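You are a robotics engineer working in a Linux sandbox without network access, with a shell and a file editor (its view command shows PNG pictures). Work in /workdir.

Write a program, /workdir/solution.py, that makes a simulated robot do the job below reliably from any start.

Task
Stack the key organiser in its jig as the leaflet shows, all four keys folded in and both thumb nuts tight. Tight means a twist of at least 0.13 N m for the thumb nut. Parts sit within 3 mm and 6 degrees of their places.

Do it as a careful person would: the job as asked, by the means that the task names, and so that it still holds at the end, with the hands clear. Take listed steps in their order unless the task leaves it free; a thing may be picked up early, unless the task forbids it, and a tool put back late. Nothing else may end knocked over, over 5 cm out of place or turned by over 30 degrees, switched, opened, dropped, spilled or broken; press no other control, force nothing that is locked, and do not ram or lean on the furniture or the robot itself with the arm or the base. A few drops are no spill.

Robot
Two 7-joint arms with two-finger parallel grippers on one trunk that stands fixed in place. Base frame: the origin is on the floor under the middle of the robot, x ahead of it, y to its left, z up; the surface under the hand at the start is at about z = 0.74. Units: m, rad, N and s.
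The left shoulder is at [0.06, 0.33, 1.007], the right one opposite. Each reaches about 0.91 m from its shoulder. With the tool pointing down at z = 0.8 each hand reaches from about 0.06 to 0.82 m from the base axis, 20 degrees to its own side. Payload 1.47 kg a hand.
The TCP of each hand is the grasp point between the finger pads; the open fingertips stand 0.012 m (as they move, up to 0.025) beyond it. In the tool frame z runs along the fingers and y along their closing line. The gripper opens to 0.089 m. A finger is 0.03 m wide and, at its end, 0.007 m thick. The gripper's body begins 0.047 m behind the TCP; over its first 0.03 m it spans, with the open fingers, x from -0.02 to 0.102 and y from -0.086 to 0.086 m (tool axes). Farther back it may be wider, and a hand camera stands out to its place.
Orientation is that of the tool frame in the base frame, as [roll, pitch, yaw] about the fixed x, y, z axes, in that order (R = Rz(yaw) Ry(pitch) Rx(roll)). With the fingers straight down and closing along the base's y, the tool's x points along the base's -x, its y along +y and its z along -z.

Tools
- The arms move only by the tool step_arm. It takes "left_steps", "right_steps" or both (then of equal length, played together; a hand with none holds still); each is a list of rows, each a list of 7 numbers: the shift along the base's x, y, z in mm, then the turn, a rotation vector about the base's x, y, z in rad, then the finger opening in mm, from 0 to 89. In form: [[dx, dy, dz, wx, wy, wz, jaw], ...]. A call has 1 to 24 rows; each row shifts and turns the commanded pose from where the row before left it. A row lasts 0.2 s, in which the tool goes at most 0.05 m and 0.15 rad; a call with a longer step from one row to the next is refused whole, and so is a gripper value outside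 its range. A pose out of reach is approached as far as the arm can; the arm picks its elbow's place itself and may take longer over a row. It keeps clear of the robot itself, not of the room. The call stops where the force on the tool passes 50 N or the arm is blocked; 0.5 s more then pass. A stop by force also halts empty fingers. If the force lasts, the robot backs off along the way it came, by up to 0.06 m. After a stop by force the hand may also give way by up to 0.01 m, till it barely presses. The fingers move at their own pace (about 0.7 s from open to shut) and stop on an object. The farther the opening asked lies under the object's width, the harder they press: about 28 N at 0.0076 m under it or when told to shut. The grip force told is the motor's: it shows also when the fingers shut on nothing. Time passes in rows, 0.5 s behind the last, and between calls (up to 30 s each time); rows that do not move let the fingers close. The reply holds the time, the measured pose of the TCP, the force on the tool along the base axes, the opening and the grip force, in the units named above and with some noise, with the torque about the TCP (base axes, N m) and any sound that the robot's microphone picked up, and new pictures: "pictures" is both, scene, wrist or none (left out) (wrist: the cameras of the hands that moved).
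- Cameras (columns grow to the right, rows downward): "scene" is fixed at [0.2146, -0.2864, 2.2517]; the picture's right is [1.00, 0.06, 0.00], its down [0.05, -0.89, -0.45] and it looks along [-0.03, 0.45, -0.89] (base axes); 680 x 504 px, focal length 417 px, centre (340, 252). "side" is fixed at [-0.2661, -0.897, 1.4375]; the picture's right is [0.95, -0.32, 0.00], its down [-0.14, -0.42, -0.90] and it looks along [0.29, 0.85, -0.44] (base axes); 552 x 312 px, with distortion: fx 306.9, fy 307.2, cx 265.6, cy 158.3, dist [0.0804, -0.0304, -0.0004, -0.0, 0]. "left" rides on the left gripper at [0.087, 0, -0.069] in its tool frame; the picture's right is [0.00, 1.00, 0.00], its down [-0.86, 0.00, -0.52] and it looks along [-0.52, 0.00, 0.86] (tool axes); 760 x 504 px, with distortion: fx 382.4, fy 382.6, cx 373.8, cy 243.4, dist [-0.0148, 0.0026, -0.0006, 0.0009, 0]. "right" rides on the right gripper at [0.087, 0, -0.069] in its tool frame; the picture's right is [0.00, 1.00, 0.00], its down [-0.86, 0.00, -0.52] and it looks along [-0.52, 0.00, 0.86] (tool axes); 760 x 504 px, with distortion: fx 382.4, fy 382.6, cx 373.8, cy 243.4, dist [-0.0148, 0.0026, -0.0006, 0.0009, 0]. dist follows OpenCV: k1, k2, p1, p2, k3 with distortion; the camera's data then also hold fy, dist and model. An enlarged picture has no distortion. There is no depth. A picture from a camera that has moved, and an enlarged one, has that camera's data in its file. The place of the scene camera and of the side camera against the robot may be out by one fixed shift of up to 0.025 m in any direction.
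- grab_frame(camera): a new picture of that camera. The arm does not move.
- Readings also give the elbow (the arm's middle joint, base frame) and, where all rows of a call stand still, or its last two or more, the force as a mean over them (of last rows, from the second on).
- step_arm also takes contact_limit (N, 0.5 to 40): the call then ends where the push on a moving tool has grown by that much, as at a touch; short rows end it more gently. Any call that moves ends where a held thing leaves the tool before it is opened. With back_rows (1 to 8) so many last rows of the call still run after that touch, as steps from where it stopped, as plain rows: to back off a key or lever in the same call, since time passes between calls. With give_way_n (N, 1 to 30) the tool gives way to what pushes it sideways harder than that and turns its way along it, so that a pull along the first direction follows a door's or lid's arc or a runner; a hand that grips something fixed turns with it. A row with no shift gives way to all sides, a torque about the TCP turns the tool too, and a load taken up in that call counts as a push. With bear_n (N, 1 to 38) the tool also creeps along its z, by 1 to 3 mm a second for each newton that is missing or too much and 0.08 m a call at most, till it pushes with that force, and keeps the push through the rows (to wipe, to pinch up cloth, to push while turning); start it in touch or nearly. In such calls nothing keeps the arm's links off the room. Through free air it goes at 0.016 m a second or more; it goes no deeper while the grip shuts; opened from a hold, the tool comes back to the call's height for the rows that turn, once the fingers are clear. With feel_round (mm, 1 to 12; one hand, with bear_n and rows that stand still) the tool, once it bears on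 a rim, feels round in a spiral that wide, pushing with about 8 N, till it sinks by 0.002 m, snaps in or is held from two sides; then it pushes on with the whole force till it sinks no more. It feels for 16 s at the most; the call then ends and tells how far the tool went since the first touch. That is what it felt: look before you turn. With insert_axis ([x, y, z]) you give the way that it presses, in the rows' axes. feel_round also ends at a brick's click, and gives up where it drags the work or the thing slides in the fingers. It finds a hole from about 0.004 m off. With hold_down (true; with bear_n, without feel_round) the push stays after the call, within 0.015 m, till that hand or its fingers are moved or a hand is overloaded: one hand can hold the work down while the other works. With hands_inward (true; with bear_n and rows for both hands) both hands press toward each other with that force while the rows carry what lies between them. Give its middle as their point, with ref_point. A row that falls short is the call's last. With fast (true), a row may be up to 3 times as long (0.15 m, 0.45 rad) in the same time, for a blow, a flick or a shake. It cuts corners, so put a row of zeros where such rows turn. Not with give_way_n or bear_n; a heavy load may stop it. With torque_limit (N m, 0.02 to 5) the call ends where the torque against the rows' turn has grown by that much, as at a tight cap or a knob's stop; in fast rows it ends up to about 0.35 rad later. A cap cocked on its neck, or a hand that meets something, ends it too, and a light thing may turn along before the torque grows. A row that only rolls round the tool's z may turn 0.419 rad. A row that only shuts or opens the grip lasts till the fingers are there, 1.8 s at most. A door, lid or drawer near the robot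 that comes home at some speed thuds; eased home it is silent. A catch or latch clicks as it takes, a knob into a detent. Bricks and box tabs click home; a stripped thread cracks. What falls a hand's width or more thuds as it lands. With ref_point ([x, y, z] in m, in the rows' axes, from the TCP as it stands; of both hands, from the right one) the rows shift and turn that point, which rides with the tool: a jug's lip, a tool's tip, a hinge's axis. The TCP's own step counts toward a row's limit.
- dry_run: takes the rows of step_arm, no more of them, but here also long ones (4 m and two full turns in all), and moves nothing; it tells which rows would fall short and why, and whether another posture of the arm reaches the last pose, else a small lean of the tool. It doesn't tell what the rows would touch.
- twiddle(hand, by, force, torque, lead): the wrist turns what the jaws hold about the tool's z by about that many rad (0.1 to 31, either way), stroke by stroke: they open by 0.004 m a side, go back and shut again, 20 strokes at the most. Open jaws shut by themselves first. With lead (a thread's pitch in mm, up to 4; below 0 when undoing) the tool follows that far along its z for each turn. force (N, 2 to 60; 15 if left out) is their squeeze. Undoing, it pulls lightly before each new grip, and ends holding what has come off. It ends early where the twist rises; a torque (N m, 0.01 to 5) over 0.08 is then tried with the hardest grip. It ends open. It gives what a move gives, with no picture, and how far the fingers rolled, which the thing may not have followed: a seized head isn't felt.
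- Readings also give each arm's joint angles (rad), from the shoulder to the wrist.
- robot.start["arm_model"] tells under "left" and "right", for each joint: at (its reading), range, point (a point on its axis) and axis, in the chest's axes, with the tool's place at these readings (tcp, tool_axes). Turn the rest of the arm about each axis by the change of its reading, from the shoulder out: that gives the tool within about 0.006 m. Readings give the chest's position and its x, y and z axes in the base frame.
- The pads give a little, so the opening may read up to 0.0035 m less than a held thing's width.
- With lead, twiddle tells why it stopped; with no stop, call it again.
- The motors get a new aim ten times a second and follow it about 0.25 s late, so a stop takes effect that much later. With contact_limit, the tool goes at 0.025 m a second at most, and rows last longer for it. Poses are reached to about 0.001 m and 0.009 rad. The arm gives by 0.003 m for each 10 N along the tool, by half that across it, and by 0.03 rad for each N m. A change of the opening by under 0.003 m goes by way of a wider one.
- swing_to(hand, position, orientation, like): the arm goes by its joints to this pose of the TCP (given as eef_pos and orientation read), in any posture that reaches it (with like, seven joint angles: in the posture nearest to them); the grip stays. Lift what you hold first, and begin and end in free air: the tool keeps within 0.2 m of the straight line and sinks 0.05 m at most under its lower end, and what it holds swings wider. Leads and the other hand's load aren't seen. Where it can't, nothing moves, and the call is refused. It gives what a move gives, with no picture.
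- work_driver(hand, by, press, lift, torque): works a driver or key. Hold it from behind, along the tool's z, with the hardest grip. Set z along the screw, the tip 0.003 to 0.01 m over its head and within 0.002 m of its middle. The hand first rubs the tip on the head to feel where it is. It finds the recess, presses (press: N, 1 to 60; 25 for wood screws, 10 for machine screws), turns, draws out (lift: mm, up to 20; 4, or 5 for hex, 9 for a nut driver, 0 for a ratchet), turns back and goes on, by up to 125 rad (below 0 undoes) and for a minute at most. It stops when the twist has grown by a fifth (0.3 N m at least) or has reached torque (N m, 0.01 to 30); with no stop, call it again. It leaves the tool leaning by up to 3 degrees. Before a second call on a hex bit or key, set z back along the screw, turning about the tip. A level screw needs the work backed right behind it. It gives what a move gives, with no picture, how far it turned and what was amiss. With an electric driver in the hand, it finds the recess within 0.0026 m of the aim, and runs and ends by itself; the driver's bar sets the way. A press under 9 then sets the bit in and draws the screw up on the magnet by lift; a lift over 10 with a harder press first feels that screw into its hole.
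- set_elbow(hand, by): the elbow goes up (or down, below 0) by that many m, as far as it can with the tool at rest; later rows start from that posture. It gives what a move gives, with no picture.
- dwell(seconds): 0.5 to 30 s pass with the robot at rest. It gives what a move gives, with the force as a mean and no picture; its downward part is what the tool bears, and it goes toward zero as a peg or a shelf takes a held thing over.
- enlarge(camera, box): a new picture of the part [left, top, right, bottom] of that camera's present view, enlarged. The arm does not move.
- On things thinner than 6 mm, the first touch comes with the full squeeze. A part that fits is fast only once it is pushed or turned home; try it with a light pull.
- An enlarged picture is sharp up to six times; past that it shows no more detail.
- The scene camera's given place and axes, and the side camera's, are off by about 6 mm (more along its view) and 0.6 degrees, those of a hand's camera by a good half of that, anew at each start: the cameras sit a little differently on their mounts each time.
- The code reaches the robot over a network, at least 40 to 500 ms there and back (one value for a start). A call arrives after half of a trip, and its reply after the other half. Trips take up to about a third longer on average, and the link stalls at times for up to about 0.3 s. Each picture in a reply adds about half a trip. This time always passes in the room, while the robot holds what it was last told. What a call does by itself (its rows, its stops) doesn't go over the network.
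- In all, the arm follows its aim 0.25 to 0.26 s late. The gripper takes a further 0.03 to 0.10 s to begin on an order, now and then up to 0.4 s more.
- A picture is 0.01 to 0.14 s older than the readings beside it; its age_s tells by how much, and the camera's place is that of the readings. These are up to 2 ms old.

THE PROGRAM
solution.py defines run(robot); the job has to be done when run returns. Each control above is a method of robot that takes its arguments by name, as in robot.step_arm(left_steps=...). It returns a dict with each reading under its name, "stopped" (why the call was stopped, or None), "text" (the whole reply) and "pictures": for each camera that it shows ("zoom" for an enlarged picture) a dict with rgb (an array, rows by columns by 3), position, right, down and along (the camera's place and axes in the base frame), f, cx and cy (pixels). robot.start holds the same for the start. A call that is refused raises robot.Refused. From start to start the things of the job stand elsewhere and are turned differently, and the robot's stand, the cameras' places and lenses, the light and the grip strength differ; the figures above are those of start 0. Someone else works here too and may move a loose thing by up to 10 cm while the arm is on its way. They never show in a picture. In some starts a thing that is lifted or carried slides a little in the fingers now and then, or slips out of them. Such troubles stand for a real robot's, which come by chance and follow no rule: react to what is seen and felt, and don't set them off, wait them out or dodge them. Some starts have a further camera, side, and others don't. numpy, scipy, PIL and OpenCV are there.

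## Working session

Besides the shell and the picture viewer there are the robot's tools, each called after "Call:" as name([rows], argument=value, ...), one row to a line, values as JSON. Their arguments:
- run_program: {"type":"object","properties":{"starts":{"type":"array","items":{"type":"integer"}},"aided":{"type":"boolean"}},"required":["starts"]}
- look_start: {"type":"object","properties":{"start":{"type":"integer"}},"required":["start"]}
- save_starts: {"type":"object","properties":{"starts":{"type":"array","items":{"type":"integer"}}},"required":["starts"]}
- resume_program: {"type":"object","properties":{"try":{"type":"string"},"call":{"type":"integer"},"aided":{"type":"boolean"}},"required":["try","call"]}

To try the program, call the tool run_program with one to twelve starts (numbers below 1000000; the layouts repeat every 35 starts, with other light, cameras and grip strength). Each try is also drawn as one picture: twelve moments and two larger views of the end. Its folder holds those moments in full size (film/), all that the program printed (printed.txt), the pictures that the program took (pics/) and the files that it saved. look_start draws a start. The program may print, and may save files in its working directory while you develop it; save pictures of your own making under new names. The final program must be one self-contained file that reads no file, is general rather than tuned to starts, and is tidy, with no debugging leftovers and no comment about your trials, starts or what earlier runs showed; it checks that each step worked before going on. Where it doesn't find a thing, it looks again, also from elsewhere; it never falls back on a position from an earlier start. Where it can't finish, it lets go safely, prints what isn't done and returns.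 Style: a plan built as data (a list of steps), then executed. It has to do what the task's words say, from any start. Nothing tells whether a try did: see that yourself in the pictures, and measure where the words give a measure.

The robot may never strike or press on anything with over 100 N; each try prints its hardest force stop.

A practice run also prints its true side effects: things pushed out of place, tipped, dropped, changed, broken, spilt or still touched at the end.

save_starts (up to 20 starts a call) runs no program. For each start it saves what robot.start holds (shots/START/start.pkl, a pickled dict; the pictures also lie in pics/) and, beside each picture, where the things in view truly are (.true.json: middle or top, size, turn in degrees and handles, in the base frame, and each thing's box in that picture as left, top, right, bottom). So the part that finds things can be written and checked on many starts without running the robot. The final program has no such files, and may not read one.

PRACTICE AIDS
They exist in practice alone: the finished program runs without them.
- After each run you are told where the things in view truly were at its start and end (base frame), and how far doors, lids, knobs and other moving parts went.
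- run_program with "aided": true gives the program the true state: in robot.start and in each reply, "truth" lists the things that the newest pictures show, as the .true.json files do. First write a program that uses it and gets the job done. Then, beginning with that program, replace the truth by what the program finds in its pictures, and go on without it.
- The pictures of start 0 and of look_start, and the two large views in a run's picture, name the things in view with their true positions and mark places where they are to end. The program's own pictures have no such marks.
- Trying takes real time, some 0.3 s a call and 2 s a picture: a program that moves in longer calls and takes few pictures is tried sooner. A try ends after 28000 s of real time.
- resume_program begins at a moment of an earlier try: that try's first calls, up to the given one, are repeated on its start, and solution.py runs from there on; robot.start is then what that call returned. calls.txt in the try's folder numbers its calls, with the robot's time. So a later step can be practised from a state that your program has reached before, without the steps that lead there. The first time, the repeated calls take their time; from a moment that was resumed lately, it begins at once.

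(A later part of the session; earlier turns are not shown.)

Call:
run_program(starts=[148,136,118,117,127,121,133,119], aided=true)

```text
start 148: the program ran to its end; ended at 907 s after 317 calls; force stops 0; side effects: none; picture: runs/024_start148/film.png
truly, at the start (base frame, m): red key middle [0.638, 0.165, 0.758], turned -82.0 degrees; blue key middle [0.729, 0.177, 0.758], turned -82.0 degrees; yellow key middle [0.593, 0.159, 0.758], turned -82.0 degrees; green key middle [0.684, 0.171, 0.758], turned -82.0 degrees; white spacer middle [0.672, -0.158, 0.757], turned -85.0 degrees; white spacer middle [0.677, -0.217, 0.757], turned -85.0 degrees; orange top bar middle [0.73, -0.183, 0.758], turned -85.0 degrees; thumb nut middle [0.797, -0.087, 0.745], turned -87.0 degrees; thumb nut middle [0.575, -0.152, 0.753], turned 1.0 degrees; ribbed beech board middle [0.665, -0.188, 0.748], turned -85.0 degrees; camera middle [0.655, -0.405, 0.781], turned -90.0 degrees; ribbed beech board middle [0.661, 0.168, 0.748], turned -82.0 degrees; microphone middle [0.82, -0.335, 0.82], turned -90.0 degrees; bottom bar middle [0.73, 0.015, 0.768], turned -90.0 degrees
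truly, at the end (base frame, m): red key middle [0.73, 0.044, 0.761], turned -90.0 degrees; blue key middle [0.73, -0.014, 0.761], turned 91.0 degrees; yellow key middle [0.73, 0.044, 0.769], turned -90.0 degrees; green key middle [0.731, -0.014, 0.769], turned 90.0 degrees; orange top bar middle [0.73, 0.015, 0.773], turned -90.0 degrees; thumb nut middle [0.73, -0.03, 0.78], turned -107.0 degrees; thumb nut middle [0.73, 0.06, 0.78], turned -6.0 degrees; camera middle [0.655, -0.405, 0.781], turned -90.0 degrees
nt2 held[-0.3  0.  -1. ] gap22.2 roll114 tw0.0
  290 see_held [-0.7  0.  -1.1] h0 s2
  300 feel 9.3
  304 feel 7.1
  304 insert True [ 0.4 -0.2 -0. ] F[0.6, 0.2, 0.8]
  308 on_post [ 0.  -0.4  0. ] h-0 s0
  325 pick l green key c3.8 direct slant18 held[4.2 0.  0.9] gap22.1 roll291 tw0.6
  338 see_held [4.  0.  0.8] h-179 s18
  343 insert True [-0.5 -0.2 -0.1] F[0.9, 0.0, -0.1]
  346 on_post [-0.4 -0.4  0. ] h-0 s0
  swung yellow key -1.1 agree 0.67
  swung green key 0.7 agree 0.77
  380 pick r top bar c2.8 direct slant15 held[ 3.6  0.  -1.5] gap22.1 roll98 tw0.2
  386 see_held [ 3.8  0.  -1.3] h-0 s15
  390 jog 0.2
  390 insert True [ 0.1 -1.   0.2] F[-1.1, -1.2, -0.1]
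  394 on_post [ 0.8 -0.8  0. ] h-0 s0
  421 pick l thumb nut c0.4 direct slant4 held[-0.3  0.   1.5] gap18.1 roll183 tw0.2
  427 see_held [-0.3  0.   1.6] h180 s4
  434 insert True [-0.2 -0.3  4.6] F[-0.4, -0.2, 0.1]
  438 on_post [-0.4 -0.   3. ] h-0 s10
  442 straddle l [ 1.1 -0.7  4. ] s1.3
  470 twiddle 7.994  s1.2
  473 straddle l [0.1 0.3 3.8] s1.2
  509 twiddle 7.994  s1.5
  516 home_in [-0.5 -0.7]
  517 straddle l [-0.8  0.5  4.3] s1.0
  546 twiddle 7.994  s0.4
  551 straddle l [-0.6 -0.2  3.9] s1.1
  586 twiddle 7.994  s1.6
  588 straddle l [-0.3  0.2  3.8] s1.0
  621 twiddle 5.306 the twist at the wrist rose to the torque asked for s1.1
  625 on_post [ 0.5 -0.3  0. ] h-0 s0
  625 screw True torque 0.06
  651 pick r thumb nut c2.3 direct slant13 held[-0.9  0.   3.8] gap17.0 roll178 tw0.1
  655 see_held [-0.8  0.   3.9] h-180 s13
  661 insert True [-0.2 -0.   4.6] F[0.3, 0.7, 1.1]
  665 on_post [-0.4  0.4  3. ] h-0 s0
  671 straddle r [0.  0.3 4. ] s3.3
  699 twiddle 7.994  s3.7
  704 straddle r [-0.4  0.4  3.3] s3.5
  740 twiddle 7.994  s3.8
  743 straddle r [-0.6  0.   3.9] s3.7
  772 twiddle 7.994  s3.3
  774 straddle r [-0.2 -0.1  4.1] s3.9
  809 twiddle 7.994  s4.5
  817 home_in [-0.7 -0.6]
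  817 straddle r [ 0.5 -0.4  4.4] s3.3
  842 twiddle 4.573 the twist at the wrist rose to the torque asked for s3.1
  846 on_post [-0.4 -0.4  2. ] h-0 s10
  846 screw True torque 0.06
  850 straddle r [-0.   0.8  3.9] s3.4
  864 twiddle 1.065 the twist at the wrist rose to the torque asked for s3.5
  868 on_post [-0.5  0.5  0. ] h-0 s0
  868 screw True torque 0.2
  882 straddle l [-0.7  0.5  3.2] s1.0
  895 twiddle 0.716 the twist at the wrist rose to the torque asked for s1.3
  899 on_post [0.5 0.3 0. ] h-0 s0
  899 screw True torque 0.2
The key organiser is stacked and both nuts are tight.

start 136: the program ran to its end; ended at 914 s after 304 calls; force stops 0; side effects: none; picture: runs/024_start136/film.png
truly, at the start (base frame, m): red key middle [0.332, 0.519, 0.758], turned -47.0 degrees; blue key middle [0.399, 0.582, 0.758], turned -47.0 degrees; yellow key middle [0.298, 0.488, 0.758], turned -47.0 degrees; green key middle [0.365, 0.551, 0.758], turned -47.0 degrees; white spacer middle [0.591, 0.284, 0.757], turned -45.0 degrees; white spacer middle [0.633, 0.242, 0.757], turned -45.0 degrees; orange top bar middle [0.652, 0.303, 0.758], turned -45.0 degrees; thumb nut middle [0.695, 0.403, 0.745], turned -133.0 degrees; thumb nut middle [0.536, 0.484, 0.745], turned 34.0 degrees; ribbed beech board middle [0.349, 0.535, 0.748], turned -47.0 degrees
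truly, at the end (base frame, m): red key middle [0.485, 0.477, 0.761], turned -45.0 degrees; blue key middle [0.526, 0.435, 0.761], turned 136.0 degrees; yellow key middle [0.485, 0.477, 0.769], turned -44.0 degrees; green key middle [0.527, 0.435, 0.769], turned 135.0 degrees; white spacer middle [0.538, 0.425, 0.765], turned -32.0 degrees; white spacer middle [0.474, 0.488, 0.765], turned -9.0 degrees; orange top bar middle [0.506, 0.456, 0.773], turned -45.0 degrees; thumb nut middle [0.474, 0.488, 0.78], turned -146.0 degrees; thumb nut middle [0.538, 0.424, 0.78], turned -9.0 degrees; bottom bar middle [0.506, 0.456, 0.768], turned -45.0 degrees; ribbed beech board middle [0.349, 0.535, 0.748], turned -47.0 degrees; ribbed beech board middle [0.605, 0.256, 0.748], turned -45.0 degrees; leaflet middle [0.71, 0.59, 0.873], turned -46.0 degrees
irect slant0 held[-1.2  0.  -0.6] gap22.1 roll96 tw1.1
  278 see_held [-1.2  0.  -0.6] h0 s0
  300 feel 15.9
  300 insert True [ 0.4 -0.6 -0.4] F[-3.4, 3.3, 6.0]
  305 YAW yel44
  308 on_post [ 0.9 -0.8  0. ] h2 s0
  327 pick l green key c0.3 direct slant0 held[-0.1  0.  -0.4] gap22.3 roll94 tw1.8
  340 see_held [-0.2  0.  -0.4] h0 s0
  349 insert True [ 0.7 -0.   0. ] F[-0.7, -0.6, 0.1]
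  352 YAW gre135
  353 on_post [0.6 0.  0. ] h0 s0
  swung yellow key 0.9 agree 0.71
  swung green key -0.4 agree 0.79
  386 pick l top bar c0.1 direct slant0 held[ 0.3  0.  -3.2] gap21.8 roll138 tw0.4
  396 see_held [ 0.   0.  -3.3] h180 s0
  403 jog 0.4
  403 insert True [-0.6 -0.1  0.4] F[0.3, -0.1, 1.4]
  407 on_post [-1.4 -0.3  0. ] h0 s0
  426 pick l thumb nut c0.0 direct slant0 held[-1.2  0.   2.1] gap17.6 roll168 tw0.5
  432 see_held [-1.3  0.   2.1] h180 s0
  443 insert True [-0.5 -0.4  4.4] F[0.2, 0.5, -0.6]
  447 on_post [-0.3 -0.3  5. ] h0 s0
  452 straddle l [ 0.2 -0.5  4.3] s0.6
  480 twiddle 7.994  s0.5
  482 straddle l [ 0.4 -0.1  3.3] s0.1
  517 twiddle 7.994  s0.7
  520 straddle l [ 0.4 -0.1  3.4] s0.4
  549 twiddle 7.994  s0.6
  551 straddle l [ 0.2 -0.7  4.3] s0.1
  587 twiddle 7.994  s0.6
  591 straddle l [-0.  -0.3  4.4] s0.1
  625 twiddle 5.568 the twist at the wrist rose to the torque asked for s0.4
  630 on_post [ 0.6 -0.1  0. ] h0 s0
  630 screw True torque 0.06
  648 pick l thumb nut c1.1 direct slant0 held[-3.9  0.   1.3] gap17.7 roll207 tw0.2
  655 see_held [-4.   0.   1.3] h180 s0
  664 home_in [ 0.2 -0.8]
  665 insert True [ 0.  -0.5  4.7] F[-0.4, -0.2, 0.2]
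  670 on_post [ 0.3 -0.3  3. ] h0 s10
  674 straddle l [0.2 0.3 4.3] s0.1
  702 twiddle 7.994  s0.2
  704 straddle l [ 0.1 -0.2  3.6] s0.3
  733 twiddle 7.994  s0.4
  743 straddle l [-0.9 -0.4  3.4] s0.2
  778 twiddle 7.994  s0.3
  787 home_in [-0.7  0.1]
  788 straddle l [0.6 0.5 3.8] s0.2
  816 twiddle 7.994  s0.4
  823 straddle l [0.1 0.3 3.9] s0.1
  855 twiddle 5.253 the twist at the wrist rose to the torque asked for s0.4
  860 on_post [0.4 0.1 0. ] h0 s0
  860 screw True torque 0.06
  865 straddle l [0.3 0.  4.1] s0.2
  878 twiddle 0.593 the twist at the wrist rose to the torque asked for s0.2
  883 on_post [ 0.1 -0.1  0. ] h0 s0
  883 screw True torque 0.2
  890 straddle l [0.2 0.1 3.7] s0.2
  905 twiddle 1.065 the twist at the wrist rose to the torque asked for s0.4
  910 on_post [0.1 0.1 0. ] h0 s0
  910 screw True torque 0.2
The key organiser is stacked and both nuts are tight.

start 118: the program ran to its end; ended at 1195 s after 463 calls; force stops 0; side effects: key nut on the floor; picture: runs/024_start118/film.png
truly, at the start (base frame, m): red key middle [0.636, 0.239, 0.758], turned -101.0 degrees; blue key middle [0.726, 0.222, 0.758], turned -101.0 degrees; yellow key middle [0.591, 0.248, 0.758], turned -101.0 degrees; green key middle [0.681, 0.23, 0.758], turned -101.0 degrees; white spacer middle [0.68, -0.11, 0.757], turned -90.0 degrees; white spacer middle [0.68, -0.17, 0.757], turned -90.0 degrees; orange top bar middle [0.736, -0.14, 0.758], turned -90.0 degrees; thumb nut middle [0.798, -0.204, 0.745], turned 6.0 degrees; thumb nut middle [0.518, -0.007, 0.745], turned 176.0 degrees; ribbed beech board middle [0.659, 0.235, 0.748], turned -101.0 degrees; bottom bar middle [0.68, 0.065, 0.768], turned -90.0 degrees; camera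 middle [0.605, -0.355, 0.781], turned -90.0 degrees; ribbed beech board middle [0.67, -0.14, 0.748], turned -90.0 degrees
truly, at the end (base frame, m): orange top bar middle [0.68, 0.067, 0.775], turned -90.0 degrees; thumb nut middle [0.68, 0.112, 0.783], turned 78.0 degrees; camera middle [0.605, -0.355, 0.781], turned -90.0 degrees; recorder middle [0.625, -0.665, 0.767], turned -90.0 degrees; blue plug middle [0.72, -0.452, 0.746], turned 0.0 degrees; ribbed beech board middle [0.659, 0.235, 0.748], turned -101.0 degrees
el88
  567 insert True [0.2 0.3 4.8] F[0.0, 0.1, 0.1]
  571 on_post [-0.   0.4  5. ] h-0 s0
  590 straddle l [ 0.1 -0.1  3.2] s0.2
  624 twiddle 7.994  s0.4
  626 straddle l [0.4 0.1 4.4] s0.1
  660 twiddle 7.994  s0.5
  664 straddle l [-0.6  0.3  3.3] s0.2
  692 twiddle 7.994  s0.5
  698 straddle l [-0.3  0.3  4.4] s0.1
  732 twiddle 7.994  s0.4
  737 straddle l [-0.4 -0.2  3.5] s0.2
  769 twiddle 5.131 the twist at the wrist rose to the torque asked for s0.2
  773 on_post [-0.   0.5  0. ] h-0 s0
  773 screw True torque 0.06
While trying to run a nut down the right post: the thumb nut is not where it was seen.
  821 unwind r twist 0.30 err 0.3
  826 unwind r twist 0.40 err 0.3
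  826 find_parts [680.   64.9 740. ] h90 s0 | thu[ 790 -390  740]
While trying to run a nut down the right post: the thumb nut is not where it was seen.
  866 unwind r twist 0.01 err 0.3
  885 unwind r twist 0.41 err 0.3
  890 unwind r twist 0.08 err 0.2
  890 find_parts [680.   64.9 740. ] h90 s0 | LY[ 780 -378  760]
While trying to run a nut down the right post: the thumb nut is not where it was seen.
  945 find_parts [680.   64.9 740. ] h90 s0 | LY[ 636 -306  740]
While trying to run a nut down the right post: stopped in row 17 (right hand): the force on the tool changed by as much as was asked; the commanded pose now lies on the row's line, as far along as the tool got.
  980 unwind r twist 0.01 err 0.1
  999 unwind r twist 0.29 err 0.2
  1005 find_parts [680.   64.9 740. ] h90 s0 | LY[ 567 -319  762]
While trying to run a nut down the right post: no thumb nut is seen where a hand can take it.
  1024 unwind r twist 0.01 err 0.1
  1043 unwind r twist 0.40 err 0.4
  1049 unwind r twist 0.09 err 0.0
  1050 find_parts [680.   64.9 740. ] h90 s0 | LY[681 112 778]
  1069 approach c6.4 [681.7 110.7 777.5] h-127 s0
While trying to run a nut down the right post: the thumb nut is not in the fingers.
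  1110 find_parts [680.   64.9 740. ] h90 s0 | LY[680 112 778]
While trying to run a nut down the right post: stopped in row 4 (left hand): the held thing left the tool; the commanded pose is now the measured one.
  1156 unwind l twist 0.50 err 0.1
  1166 unwind l twist 0.01 err 0.1
  1172 unwind r twist 0.29 err 0.1
  1176 find_parts [680.   64.9 740. ] h90 s0 | LY[ 565 -321  756]
While trying to run a nut down the right post: no thumb nut is seen where a hand can take it.
  1195 unwind r twist 0.01 err 0.2
Not done: run a nut down the right post; tighten the right nut; tighten the left nut.

start 117: the program ran to its end; ended at 1036 s after 397 calls; force stops 0; side effects: none; picture: runs/024_start117/film.png
truly, at the start (base frame, m): red key middle [0.661, 0.275, 0.758], turned -93.0 degrees; blue key middle [0.753, 0.271, 0.758], turned -93.0 degrees; yellow key middle [0.616, 0.277, 0.758], turned -93.0 degrees; green key middle [0.707, 0.273, 0.758], turned -93.0 degrees; white spacer middle [0.73, -0.06, 0.757], turned -90.0 degrees; white spacer middle [0.73, -0.12, 0.757], turned -90.0 degrees; orange top bar middle [0.786, -0.09, 0.758], turned -90.0 degrees; thumb nut middle [0.583, -0.072, 0.745], turned -16.0 degrees; thumb nut middle [0.608, 0.033, 0.745], turned 110.0 degrees; camera middle [0.655, -0.305, 0.781], turned -90.0 degrees; ribbed beech board middle [0.72, -0.09, 0.748], turned -90.0 degrees; ribbed beech board middle [0.684, 0.274, 0.748], turned -93.0 degrees; bottom bar middle [0.73, 0.115, 0.768], turned -90.0 degrees
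truly, at the end (base frame, m): red key middle [0.73, 0.144, 0.761], turned -91.0 degrees; blue key middle [0.73, 0.086, 0.761], turned 90.0 degrees; yellow key middle [0.729, 0.144, 0.769], turned -93.0 degrees; green key middle [0.729, 0.086, 0.769], turned 92.0 degrees; white spacer middle [0.73, 0.16, 0.765], turned -81.0 degrees; white spacer middle [0.73, 0.07, 0.765], turned 10.0 degrees; orange top bar middle [0.73, 0.115, 0.773], turned -90.0 degrees; thumb nut middle [0.73, 0.07, 0.78], turned -25.0 degrees; thumb nut middle [0.73, 0.16, 0.78], turned 97.0 degrees; camera middle [0.655, -0.305, 0.781], turned -90.0 degrees; ribbed beech board middle [0.684, 0.274, 0.748], turned -93.0 degrees
on_post [-0.4 -0.4  0. ] h0 s0
  405 pick l green key c0.8 direct slant2 held[ 0.1  0.  -1.9] gap22.2 roll271 tw0.1
  418 see_held [ 0.2  0.  -1.9] h180 s2
  427 feel 7.1
  427 insert True [ 0.9 -0.2 -0.2] F[-0.7, -0.9, 1.1]
  431 on_post [ 1.2 -0.4  0. ] h0 s0
  swung yellow key -1.3 agree 0.67
  swung green key -0.9 agree 0.76
  458 approach c21.3 [786.2 -89.9 756. ] h90 s0
  464 pick r top bar c21.3 VIA slant21 held[-4.2  0.  -2.1] gap22.4 roll108 tw0.3
  480 set_down [648.9 124.3 740. ] h90 s0
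  510 pick l top bar c0.5 direct slant0 held[-1.8  0.   0.6] gap21.9 roll109 tw0.4
  516 see_held [-1.7  0.   0.6] h180 s0
  538 feel 6.6
  538 jog -0.1
  538 insert True [ 0.3  0.6 -0.1] F[5.1, -5.4, 5.7]
  545 on_post [-0.4  0.8  0. ] h0 s0
  564 pick l thumb nut c0.0 direct slant0 held[-0.2  0.   1.9] gap18.1 roll179 tw0.2
  570 see_held [-0.1  0.   1.9] h-180 s0
  578 YAW yel92 gre92
  578 insert True [0.7 0.3 4.7] F[0.7, 0.9, 0.1]
  581 on_post [0. 0. 4.] h0 s0
  587 straddle l [ 1.2 -0.1  3.4] s0.4
  614 twiddle 7.994  s0.1
  617 straddle l [-0.1  0.5  4.1] s0.1
  652 twiddle 7.994  s0.5
  656 straddle l [-0.2  0.2  2.9] s0.1
  685 twiddle 7.994  s0.2
  687 straddle l [-0.1  1.6  3.4] s0.1
  722 twiddle 7.994  s0.0
  724 straddle l [ 0.5 -0.1  3.4] s0.0
  757 twiddle 5.306 the twist at the wrist rose to the torque asked for s0.3
  761 on_post [0.  0.5 0. ] h0 s0
  761 screw True torque 0.06
  778 pick l thumb nut c0.3 direct slant4 held[-1.2  0.   2. ] gap16.7 roll178 tw0.1
  784 see_held [-1.3  0.   2. ] h180 s4
  788 YAW red92 yel94
  788 insert True [0.2 0.2 4.3] F[0.7, 0.5, -0.1]
  791 on_post [-0.4  0.4  4. ] h-0 s7
  795 straddle l [0.3 0.2 3.8] s0.3
  823 twiddle 7.994  s0.4
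  828 straddle l [-0.1 -0.5  4.1] s0.4
  864 twiddle 7.994  s0.4
  866 straddle l [-0.4 -0.2  4.3] s0.4
  894 twiddle 7.994  s0.3
  897 straddle l [ 0.9 -0.2  3.5] s0.6
  932 twiddle 7.994  s0.5
  934 straddle l [-0.2  0.   4. ] s0.5
  967 twiddle 5.306 the twist at the wrist rose to the torque asked for s0.3
  970 on_post [ 0.5 -0.5  0. ] h0 s0
  970 screw True torque 0.06
  981 straddle l [ 0.8 -0.3  4.5] s0.2
  994 twiddle 0.89 the twist at the wrist rose to the torque asked for s0.4
  999 on_post [ 0.5 -0.5  0. ] h0 s0
  999 screw True torque 0.2
  1010 straddle l [0.1 0.2 3.4] s0.1
  1025 twiddle 0.977 the twist at the wrist rose to the torque asked for s0.2
  1028 on_post [0.2 0.2 0. ] h0 s0
  1028 screw True torque 0.2
The key organiser is stacked and both nuts are tight.

start 127: the program ran to its end; ended at 1072 s after 418 calls; force stops 0; side effects: none; picture: runs/024_start127/film.png
truly, at the start (base frame, m): red key middle [0.701, 0.173, 0.758], turned -70.0 degrees; blue key middle [0.788, 0.205, 0.758], turned -70.0 degrees; yellow key middle [0.658, 0.157, 0.758], turned -70.0 degrees; green key middle [0.744, 0.189, 0.758], turned -70.0 degrees; white spacer middle [0.679, -0.174, 0.757], turned -88.0 degrees; white spacer middle [0.681, -0.234, 0.757], turned -88.0 degrees; orange top bar middle [0.736, -0.202, 0.758], turned -88.0 degrees; thumb nut middle [0.62, -0.041, 0.745], turned -33.0 degrees; thumb nut middle [0.562, -0.024, 0.745], turned -167.0 degrees; ribbed beech board middle [0.67, -0.204, 0.748], turned -88.0 degrees; ribbed beech board middle [0.723, 0.181, 0.748], turned -70.0 degrees; camera middle [0.655, -0.405, 0.781], turned -90.0 degrees; bottom bar middle [0.73, 0.015, 0.768], turned -90.0 degrees
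truly, at the end (base frame, m): red key middle [0.73, 0.044, 0.761], turned -89.0 degrees; blue key middle [0.73, -0.014, 0.761], turned 89.0 degrees; yellow key middle [0.73, 0.044, 0.769], turned -89.0 degrees; green key middle [0.73, -0.014, 0.769], turned 90.0 degrees; white spacer middle [0.73, 0.06, 0.765], turned -150.0 degrees; white spacer middle [0.73, -0.03, 0.765], turned -134.0 degrees; orange top bar middle [0.73, 0.015, 0.773], turned 90.0 degrees; thumb nut middle [0.73, 0.06, 0.78], turned -51.0 degrees; thumb nut middle [0.73, -0.03, 0.78], turned -159.0 degrees; camera middle [0.655, -0.405, 0.781], turned -90.0 degrees
eld[ 4.7  0.  -0.5] gap21.9 roll301 tw0.4
  407 see_held [ 4.6  0.  -0.5] h-180 s11
  421 feel 5.9
  421 insert True [0.7 2.  1.3] F[1.3, -0.3, 0.5]
  426 on_post [0.4 0.4 0. ] h-2 s0
  swung yellow key -1.1 agree 0.66
  swung green key -1.3 agree 0.75
  459 pick r top bar c3.0 direct slant15 held[ 6.9  0.  -1.9] gap22.0 roll279 tw0.2
  469 see_held [ 6.8  0.  -2. ] h-180 s15
  476 home_in [0.  0.9]
  485 jog -0.1
  485 insert True [ 0.2  0.6 -0.1] F[-1.3, 0.8, 4.2]
  491 on_post [-0.   1.2  0. ] h-0 s0
  520 pick l thumb nut c0.4 direct slant4 held[0.9 0.  1.4] gap18.0 roll183 tw0.2
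  524 see_held [1.  0.  1.5] h-180 s4
  527 YAW yel88
  527 insert True [-0.7  0.3  5.7] F[-0.6, -1.6, -1.1]
  531 on_post [ 0.  -0.4  3. ] h-0 s7
  542 straddle l [ 0.8 -1.5  3.2] s1.3
  571 twiddle 7.994  s1.3
  574 straddle l [ 0.3 -0.5  4.1] s1.0
  609 twiddle 7.994  s0.9
  616 home_in [-0.2 -1.2]
  616 straddle l [-1.  -0.1  4.2] s1.0
  645 twiddle 7.994  s1.3
  652 home_in [-0.1 -0.9]
  652 straddle l [-0.9  0.   4.3] s1.3
  687 twiddle 7.994  s1.4
  689 straddle l [ 1.1 -0.5  4.2] s0.8
  721 twiddle 5.306 the twist at the wrist rose to the torque asked for s1.6
  725 on_post [-0.5  0.5  0. ] h-0 s0
  725 screw True torque 0.06
While trying to run a nut down the right post: the thumb nut is not where it was seen.
  777 unwind r twist 0.29 err 0.4
  782 find_parts [730.   14.7 740. ] h90 s0 | thu[648 -29 740]
  809 pick r thumb nut c0.6 direct slant4 held[-0.2  0.   2.9] gap17.4 roll177 tw0.1
  815 see_held [-0.2  0.   2.9] h180 s4
  824 insert True [-0.1 -0.2  4.6] F[-0.6, -0.1, 0.2]
  828 on_post [-0.4 -0.   3. ] h-0 s0
  834 straddle r [0.3 0.3 4. ] s3.2
  862 twiddle 7.994  s3.6
  862 YAW yel90
  864 straddle r [-0.4 -0.3  4.1] s3.7
  900 twiddle 7.994  s3.9
  902 straddle r [0.2 0.3 4.3] s3.6
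  930 twiddle 7.994  s3.9
  931 straddle r [-0.2  0.4  4. ] s3.5
  965 twiddle 7.994  s3.6
  967 straddle r [0.2 0.4 3.6] s3.6
  999 twiddle 5.498 the twist at the wrist rose to the torque asked for s3.8
  1004 on_post [ 0.5 -0.5  0. ] h-0 s0
  1004 screw True torque 0.06
  1008 straddle r [-0.3  0.2  3.3] s3.6
  1022 twiddle 0.716 the twist at the wrist rose to the torque asked for s3.7
  1027 on_post [0. 0. 0.] h-0 s0
  1027 screw True torque 0.2
  1046 straddle l [0.4 0.4 4.3] s1.1
  1060 twiddle 0.716 the twist at the wrist rose to the torque asked for s0.9
  1063 on_post [0.2 0.2 0. ] h-0 s0
  1063 screw True torque 0.2
The key organiser is stacked and both nuts are tight.

start 121: the program ran to its end; ended at 992 s after 345 calls; force stops 0; side effects: none; picture: runs/024_start121/film.png
truly, at the start (base frame, m): red key middle [0.681, 0.279, 0.758], turned -68.0 degrees; blue key middle [0.766, 0.314, 0.758], turned -68.0 degrees; yellow key middle [0.638, 0.262, 0.758], turned -68.0 degrees; green key middle [0.724, 0.297, 0.758], turned -68.0 degrees; white spacer middle [0.692, -0.036, 0.757], turned -103.0 degrees; white spacer middle [0.679, -0.095, 0.757], turned -103.0 degrees; orange top bar middle [0.74, -0.078, 0.758], turned -103.0 degrees; thumb nut middle [0.819, -0.053, 0.745], turned -129.0 degrees; thumb nut middle [0.66, 0.076, 0.745], turned 72.0 degrees; ribbed beech board middle [0.702, 0.288, 0.748], turned -68.0 degrees; bottom bar middle [0.73, 0.115, 0.768], turned -90.0 degrees
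truly, at the end (base frame, m): red key middle [0.73, 0.145, 0.761], turned -90.0 degrees; blue key middle [0.73, 0.086, 0.761], turned 89.0 degrees; yellow key middle [0.73, 0.145, 0.769], turned -89.0 degrees; green key middle [0.731, 0.086, 0.769], turned 89.0 degrees; white spacer middle [0.73, 0.161, 0.765], turned -88.0 degrees; white spacer middle [0.73, 0.07, 0.765], turned -90.0 degrees; orange top bar middle [0.73, 0.116, 0.773], turned -90.0 degrees; thumb nut middle [0.73, 0.07, 0.78], turned -149.0 degrees; thumb nut middle [0.73, 0.16, 0.78], turned 51.0 degrees; camera middle [0.655, -0.305, 0.781], turned -90.0 degrees; ribbed beech board middle [0.702, 0.288, 0.748], turned -68.0 degrees
ect slant2 held[-0.3  0.  -1.3] gap21.9 roll114 tw0.1
  350 see_held [-0.1  0.  -1.2] h0 s2
  358 home_in [-1.1  0.6]
  365 feel 16.4
  365 insert True [ 0.7 -0.4 -0. ] F[0.0, -0.3, 1.2]
  369 on_post [ 0.4 -0.   0. ] h-0 s0
  swung yellow key -0.3 agree 0.68
  swung green key 0.1 agree 0.76
  404 approach c9.7 [739.9 -78.  756. ] h-103 s0
  410 pick r top bar c9.7 VIA slant4 held[ 0.2  0.  -2.3] gap22.1 roll123 tw0.4
  425 set_down [613.9 109.  740. ] h-90 s0
  449 pick l top bar c0.5 direct slant0 held[-0.3  0.   0.6] gap22.2 roll111 tw0.0
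  455 see_held [-0.1  0.   0.6] h-0 s0
  463 jog -0.0
  463 insert True [-0.2 -0.2 -0. ] F[-0.2, 0.5, 1.0]
  466 on_post [-0.4 -0.8  0. ] h-0 s0
  483 pick l thumb nut c0.0 direct slant0 held[-0.3  0.   1.9] gap18.2 roll183 tw0.2
  489 see_held [-0.2  0.   1.9] h-180 s0
  492 insert True [0.  0.2 4.5] F[0.2, -0.6, 0.7]
  496 on_post [-0.4  0.   3. ] h-0 s10
  501 straddle l [ 0.2 -0.   3. ] s0.5
  529 twiddle 7.994  s0.6
  532 straddle l [0.2 0.4 3.6] s0.2
  567 twiddle 7.994  s0.5
  570 straddle l [-0.3  0.2  3.7] s0.1
  597 twiddle 7.994  s0.5
  599 straddle l [ 0.2 -0.1  3.9] s0.4
  635 twiddle 7.994  s0.4
  637 straddle l [-0.2 -0.   4.3] s0.1
  670 twiddle 5.48 the twist at the wrist rose to the torque asked for s0.1
  674 on_post [-0.5  0.5  0. ] h-0 s0
  674 screw True torque 0.06
  696 approach c6.0 [819.1 -53.4 740. ] h90 s0
  706 pick r thumb nut c6.0 direct slant21 held[-2.1  0.   5.6] gap16.7 roll180 tw0.2
  710 see_held [-3.   0.   5.2] h-180 s21
  733 feel 1.3
  733 insert True [-0.3  1.6  5.1] F[0.5, -0.4, 6.0]
  740 on_post [ 0.4 -0.   8. ] h-0 s10
  755 straddle l [ 0.3 -0.5  3.9] s0.2
  783 twiddle 7.994  s0.4
  783 YAW blu88
  787 straddle l [0.5 0.2 4. ] s0.5
  823 twiddle 7.994  s0.7
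  826 straddle l [0.5 0.  3.5] s0.4
  854 twiddle 7.994  s0.8
  857 straddle l [-0.1  0.2  3.6] s0.3
  893 twiddle 7.994  s0.8
  895 straddle l [-0.2 -0.   4.2] s0.4
  930 twiddle 5.585 the twist at the wrist rose to the torque asked for s0.6
  934 on_post [ 0.5 -0.   0. ] h-0 s0
  934 screw True torque 0.06
  940 straddle l [ 0.2 -0.1  3.3] s0.6
  954 twiddle 0.838 the twist at the wrist rose to the torque asked for s0.7
  958 on_post [ 0.5 -0.2  0. ] h-0 s0
  958 screw True torque 0.2
  970 straddle l [-0.4 -0.3  3.6] s0.1
  982 twiddle 0.384 the twist at the wrist rose to the torque asked for s0.0
  986 on_post [-0.2  0.5  0. ] h-0 s0
  986 screw True torque 0.2
The key organiser is stacked and both nuts are tight.

start 133: the program ran to its end; ended at 1138 s after 392 calls; force stops 0; side effects: none; picture: runs/024_start133/film.png
truly, at the start (base frame, m): red key middle [0.634, 0.273, 0.758], turned -87.0 degrees; blue key middle [0.726, 0.278, 0.758], turned -87.0 degrees; yellow key middle [0.589, 0.27, 0.758], turned -87.0 degrees; green key middle [0.68, 0.276, 0.758], turned -87.0 degrees; white spacer middle [0.68, -0.11, 0.757], turned -90.0 degrees; white spacer middle [0.68, -0.17, 0.757], turned -90.0 degrees; orange top bar middle [0.736, -0.14, 0.758], turned -90.0 degrees; thumb nut middle [0.588, -0.059, 0.745], turned 98.0 degrees; thumb nut middle [0.657, -0.252, 0.745], turned 55.0 degrees; camera middle [0.605, -0.355, 0.781], turned -90.0 degrees; ribbed beech board middle [0.67, -0.14, 0.748], turned -90.0 degrees; ribbed beech board middle [0.657, 0.274, 0.748], turned -87.0 degrees; bottom bar middle [0.68, 0.065, 0.768], turned -90.0 degrees
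truly, at the end (base frame, m): red key middle [0.681, 0.094, 0.761], turned -89.0 degrees; blue key middle [0.68, 0.036, 0.761], turned 90.0 degrees; yellow key middle [0.68, 0.094, 0.769], turned -90.0 degrees; green key middle [0.68, 0.035, 0.769], turned 89.0 degrees; orange top bar middle [0.68, 0.065, 0.773], turned -90.0 degrees; thumb nut middle [0.68, 0.11, 0.78], turned 89.0 degrees; thumb nut middle [0.68, 0.02, 0.78], turned 161.0 degrees; camera middle [0.605, -0.355, 0.781], turned -90.0 degrees; ribbed beech board middle [0.657, 0.274, 0.748], turned -87.0 degrees; recorder middle [0.625, -0.665, 0.767], turned -90.0 degrees; blue plug middle [0.72, -0.452, 0.746], turned 0.0 degrees
-0.8  0. ] h0 s0
  424 pick l green key c0.3 direct slant0 held[-0.5  0.  -1.1] gap22.0 roll97 tw0.2
  438 see_held [-0.5  0.  -1.1] h0 s0
  448 feel 15.7
  448 insert True [ 0.9  0.6 -0.3] F[-0.3, 0.0, 1.8]
  452 on_post [-0.   0.4  0. ] h0 s0
  swung yellow key 0.3 agree 0.68
  swung green key 0.3 agree 0.78
  498 pick r top bar c1.1 direct slant6 held[ 0.6  0.  -2.4] gap21.9 roll106 tw0.2
  506 see_held [ 0.5  0.  -2.4] h0 s6
  512 jog 0.1
  512 insert True [0.4 0.2 0.1] F[-0.1, -0.5, 0.6]
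  516 on_post [0.8 0.  0. ] h0 s0
  546 pick l thumb nut c1.2 direct slant0 held[4.4 0.  1.7] gap17.6 roll126 tw0.3
  553 see_held [4.5 0.  1.8] h-180 s0
  556 insert True [0.2 0.2 4.6] F[-0.1, -0.8, 0.5]
  563 on_post [-0.4 -0.4  3. ] h-0 s7
  572 straddle l [-1.   0.4  3.1] s0.2
  600 twiddle 7.994  s0.2
  603 straddle l [ 0.  -0.4  3.4] s0.1
  638 twiddle 7.994  s0.6
  644 straddle l [-0.6 -0.5  3. ] s0.1
  672 twiddle 7.994  s0.4
  680 straddle l [0.5 0.  3.5] s0.3
  716 twiddle 7.994  s0.2
  725 straddle l [-0.4 -1.2  4.3] s0.3
  760 twiddle 5.62 the twist at the wrist rose to the torque asked for s0.3
  766 on_post [0.3 0.3 0. ] h0 s0
  766 screw True torque 0.06
While trying to run a nut down the right post: the thumb nut is not where it was seen.
  830 unwind r twist 0.36 err 0.2
  837 unwind r twist 0.07 err 0.3
  840 find_parts [680.1  65.  740. ] h90 s0 | thu[ 603 -234  740]
  864 pick r thumb nut c0.5 direct slant4 held[-0.1  0.   2. ] gap17.6 roll140 tw0.1
  874 see_held [-0.1  0.   2. ] h180 s4
  883 home_in [ 0.7 -0.9]
  884 insert True [0.3 0.3 4.6] F[0.1, -0.1, 0.5]
  889 on_post [ 0.  -0.4  4. ] h0 s7
  894 straddle r [-0.2 -1.5  3.3] s0.2
  913 twiddle 7.994  s0.3
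  917 straddle r [ 0.1 -0.1  3.3] s0.3
  952 twiddle 7.994  s0.3
  954 straddle r [-0.5 -0.1  3.7] s0.4
  982 twiddle 7.994  s0.2
  993 straddle r [ 0.  -0.2  3.4] s0.2
  1028 twiddle 7.994  s0.2
  1032 straddle r [-0.2 -0.2  3.8] s0.0
  1066 twiddle 5.411 the twist at the wrist rose to the torque asked for s0.4
  1072 on_post [-0.2 -0.5  0. ] h0 s0
  1072 screw True torque 0.06
  1076 straddle r [ 0.2 -0.1  4. ] s0.2
  1090 twiddle 0.733 the twist at the wrist rose to the torque asked for s0.2
  1095 on_post [ 0.2 -0.5  0. ] h0 s0
  1095 screw True torque 0.2
  1113 straddle l [0.3 1.  3.9] s0.5
  1127 twiddle 1.117 the twist at the wrist rose to the torque asked for s0.2
  1132 on_post [0.5 0.2 0. ] h0 s0
  1132 screw True torque 0.2
The key organiser is stacked and both nuts are tight.

start 119: the program ran to its end; ended at 916 s after 282 calls; force stops 0; side effects: none; picture: runs/024_start119/film.png
truly, at the start (base frame, m): red key middle [0.613, 0.154, 0.758], turned -111.0 degrees; blue key middle [0.699, 0.121, 0.758], turned -111.0 degrees; yellow key middle [0.57, 0.17, 0.758], turned -111.0 degrees; green key middle [0.656, 0.137, 0.758], turned -111.0 degrees; white spacer middle [0.605, -0.189, 0.757], turned -90.0 degrees; white spacer middle [0.606, -0.249, 0.757], turned -90.0 degrees; orange top bar middle [0.662, -0.218, 0.758], turned -90.0 degrees; thumb nut middle [0.562, -0.325, 0.745], turned 129.0 degrees; thumb nut middle [0.724, -0.043, 0.745], turned 3.0 degrees; ribbed beech board middle [0.596, -0.219, 0.748], turned -90.0 degrees; ribbed beech board middle [0.634, 0.145, 0.748], turned -111.0 degrees; camera middle [0.605, -0.455, 0.781], turned -90.0 degrees; bottom bar middle [0.68, -0.035, 0.768], turned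 -90.0 degrees
truly, at the end (base frame, m): red key middle [0.68, -0.006, 0.761], turned -90.0 degrees; blue key middle [0.68, -0.064, 0.761], turned 90.0 degrees; yellow key middle [0.68, -0.006, 0.769], turned -91.0 degrees; green key middle [0.68, -0.064, 0.769], turned 91.0 degrees; orange top bar middle [0.68, -0.035, 0.773], turned -90.0 degrees; thumb nut middle [0.68, 0.01, 0.78], turned 130.0 degrees; thumb nut middle [0.68, -0.08, 0.78], turned -22.0 degrees; camera middle [0.605, -0.455, 0.781], turned -90.0 degrees; ribbed beech board middle [0.596, -0.219, 0.748], turned -90.0 degrees
ct slant6 held[-0.1  0.  -0.7] gap21.8 roll156 tw0.2
  295 see_held [-0.2  0.  -0.7] h180 s6
  306 feel 6.9
  306 insert True [ 0.8 -1.2  0.1] F[1.3, -0.2, 0.0]
  310 on_post [ 0.4 -0.4  0. ] h-2 s0
  333 pick l green key c1.5 direct slant9 held[ 0.2  0.  -0.6] gap22.0 roll265 tw0.4
  345 see_held [ 0.1  0.  -0.6] h-180 s9
  367 feel 6.8
  367 insert True [ 0.3  0.5 -0.1] F[-1.6, 0.8, 8.0]
  375 on_post [0.8 0.8 0. ] h-0 s0
  swung yellow key -0.7 agree 0.66
  swung green key 0.8 agree 0.77
  385 unwind l twist 0.01 err 0.2
  401 pick r top bar c0.3 direct slant0 held[-0.1  0.  -2.2] gap21.9 roll100 tw0.1
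  407 see_held [-0.5  0.  -2.2] h0 s0
  419 jog 0.0
  419 insert True [ 0.  -0.3  0. ] F[0.7, -0.6, 1.3]
  424 on_post [ 0.8 -0.4  0. ] h-0 s0
  443 pick r thumb nut c0.1 direct slant2 held[-0.8  0.   2.2] gap17.8 roll181 tw0.1
  449 see_held [-0.7  0.   2.2] h180 s2
  454 insert True [-0.1  0.3  4.4] F[-0.2, 0.2, 0.6]
  458 on_post [-0.4 -0.4  4. ] h-0 s7
  465 straddle r [-0.3 -0.2  3.4] s0.1
  492 twiddle 7.994  s0.2
  501 straddle r [0.2 0.1 4.1] s0.2
  536 twiddle 7.994  s0.5
  542 straddle r [-0.1  0.5  3.3] s0.3
  571 twiddle 7.994  s0.2
  579 straddle r [-0.4  0.   3.7] s0.3
  614 twiddle 7.994  s0.6
  614 YAW yel92
  617 straddle r [-0.4 -0.1  4. ] s0.0
  642 twiddle 4.573 the twist at the wrist rose to the torque asked for s0.1
  646 on_post [0.2 0.  0. ] h-0 s0
  646 screw True torque 0.06
  665 pick r thumb nut c0.6 direct slant2 held[-0.3  0.   2.3] gap18.0 roll203 tw0.0
  670 see_held [-0.1  0.   2.3] h180 s2
  674 insert True [0.  0.1 4.4] F[0.9, -1.0, 0.0]
  678 on_post [-0.4 -0.   3. ] h-0 s10
  683 straddle r [ 0.  -0.2  4. ] s0.2
  711 twiddle 7.994  s0.1
  713 straddle r [-0.1 -0.2  4.1] s0.1
  749 twiddle 7.994  s0.3
  751 straddle r [-0.3  0.2  4.2] s0.3
  780 twiddle 7.994  s0.7
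  782 straddle r [ 0.1 -0.2  3.8] s0.1
  817 twiddle 7.994  s0.5
  820 straddle r [-0.3  0.3  4.2] s0.2
  853 twiddle 5.533 the twist at the wrist rose to the torque asked for s1.0
  857 on_post [-0.3 -0.5  0. ] h-0 s0
  857 screw True torque 0.06
  862 straddle r [-0.2  0.   4.1] s0.1
  877 twiddle 0.716 the twist at the wrist rose to the torque asked for s0.2
  881 on_post [ 0.2 -0.5  0. ] h-0 s0
  881 screw True torque 0.2
  890 straddle r [-0.6 -0.   4. ] s0.2
  905 twiddle 0.611 the twist at the wrist rose to the torque asked for s0.3
  910 on_post [-0.3  0.2  0. ] h-0 s0
  910 screw True torque 0.2
The key organiser is stacked and both nuts are tight.
```

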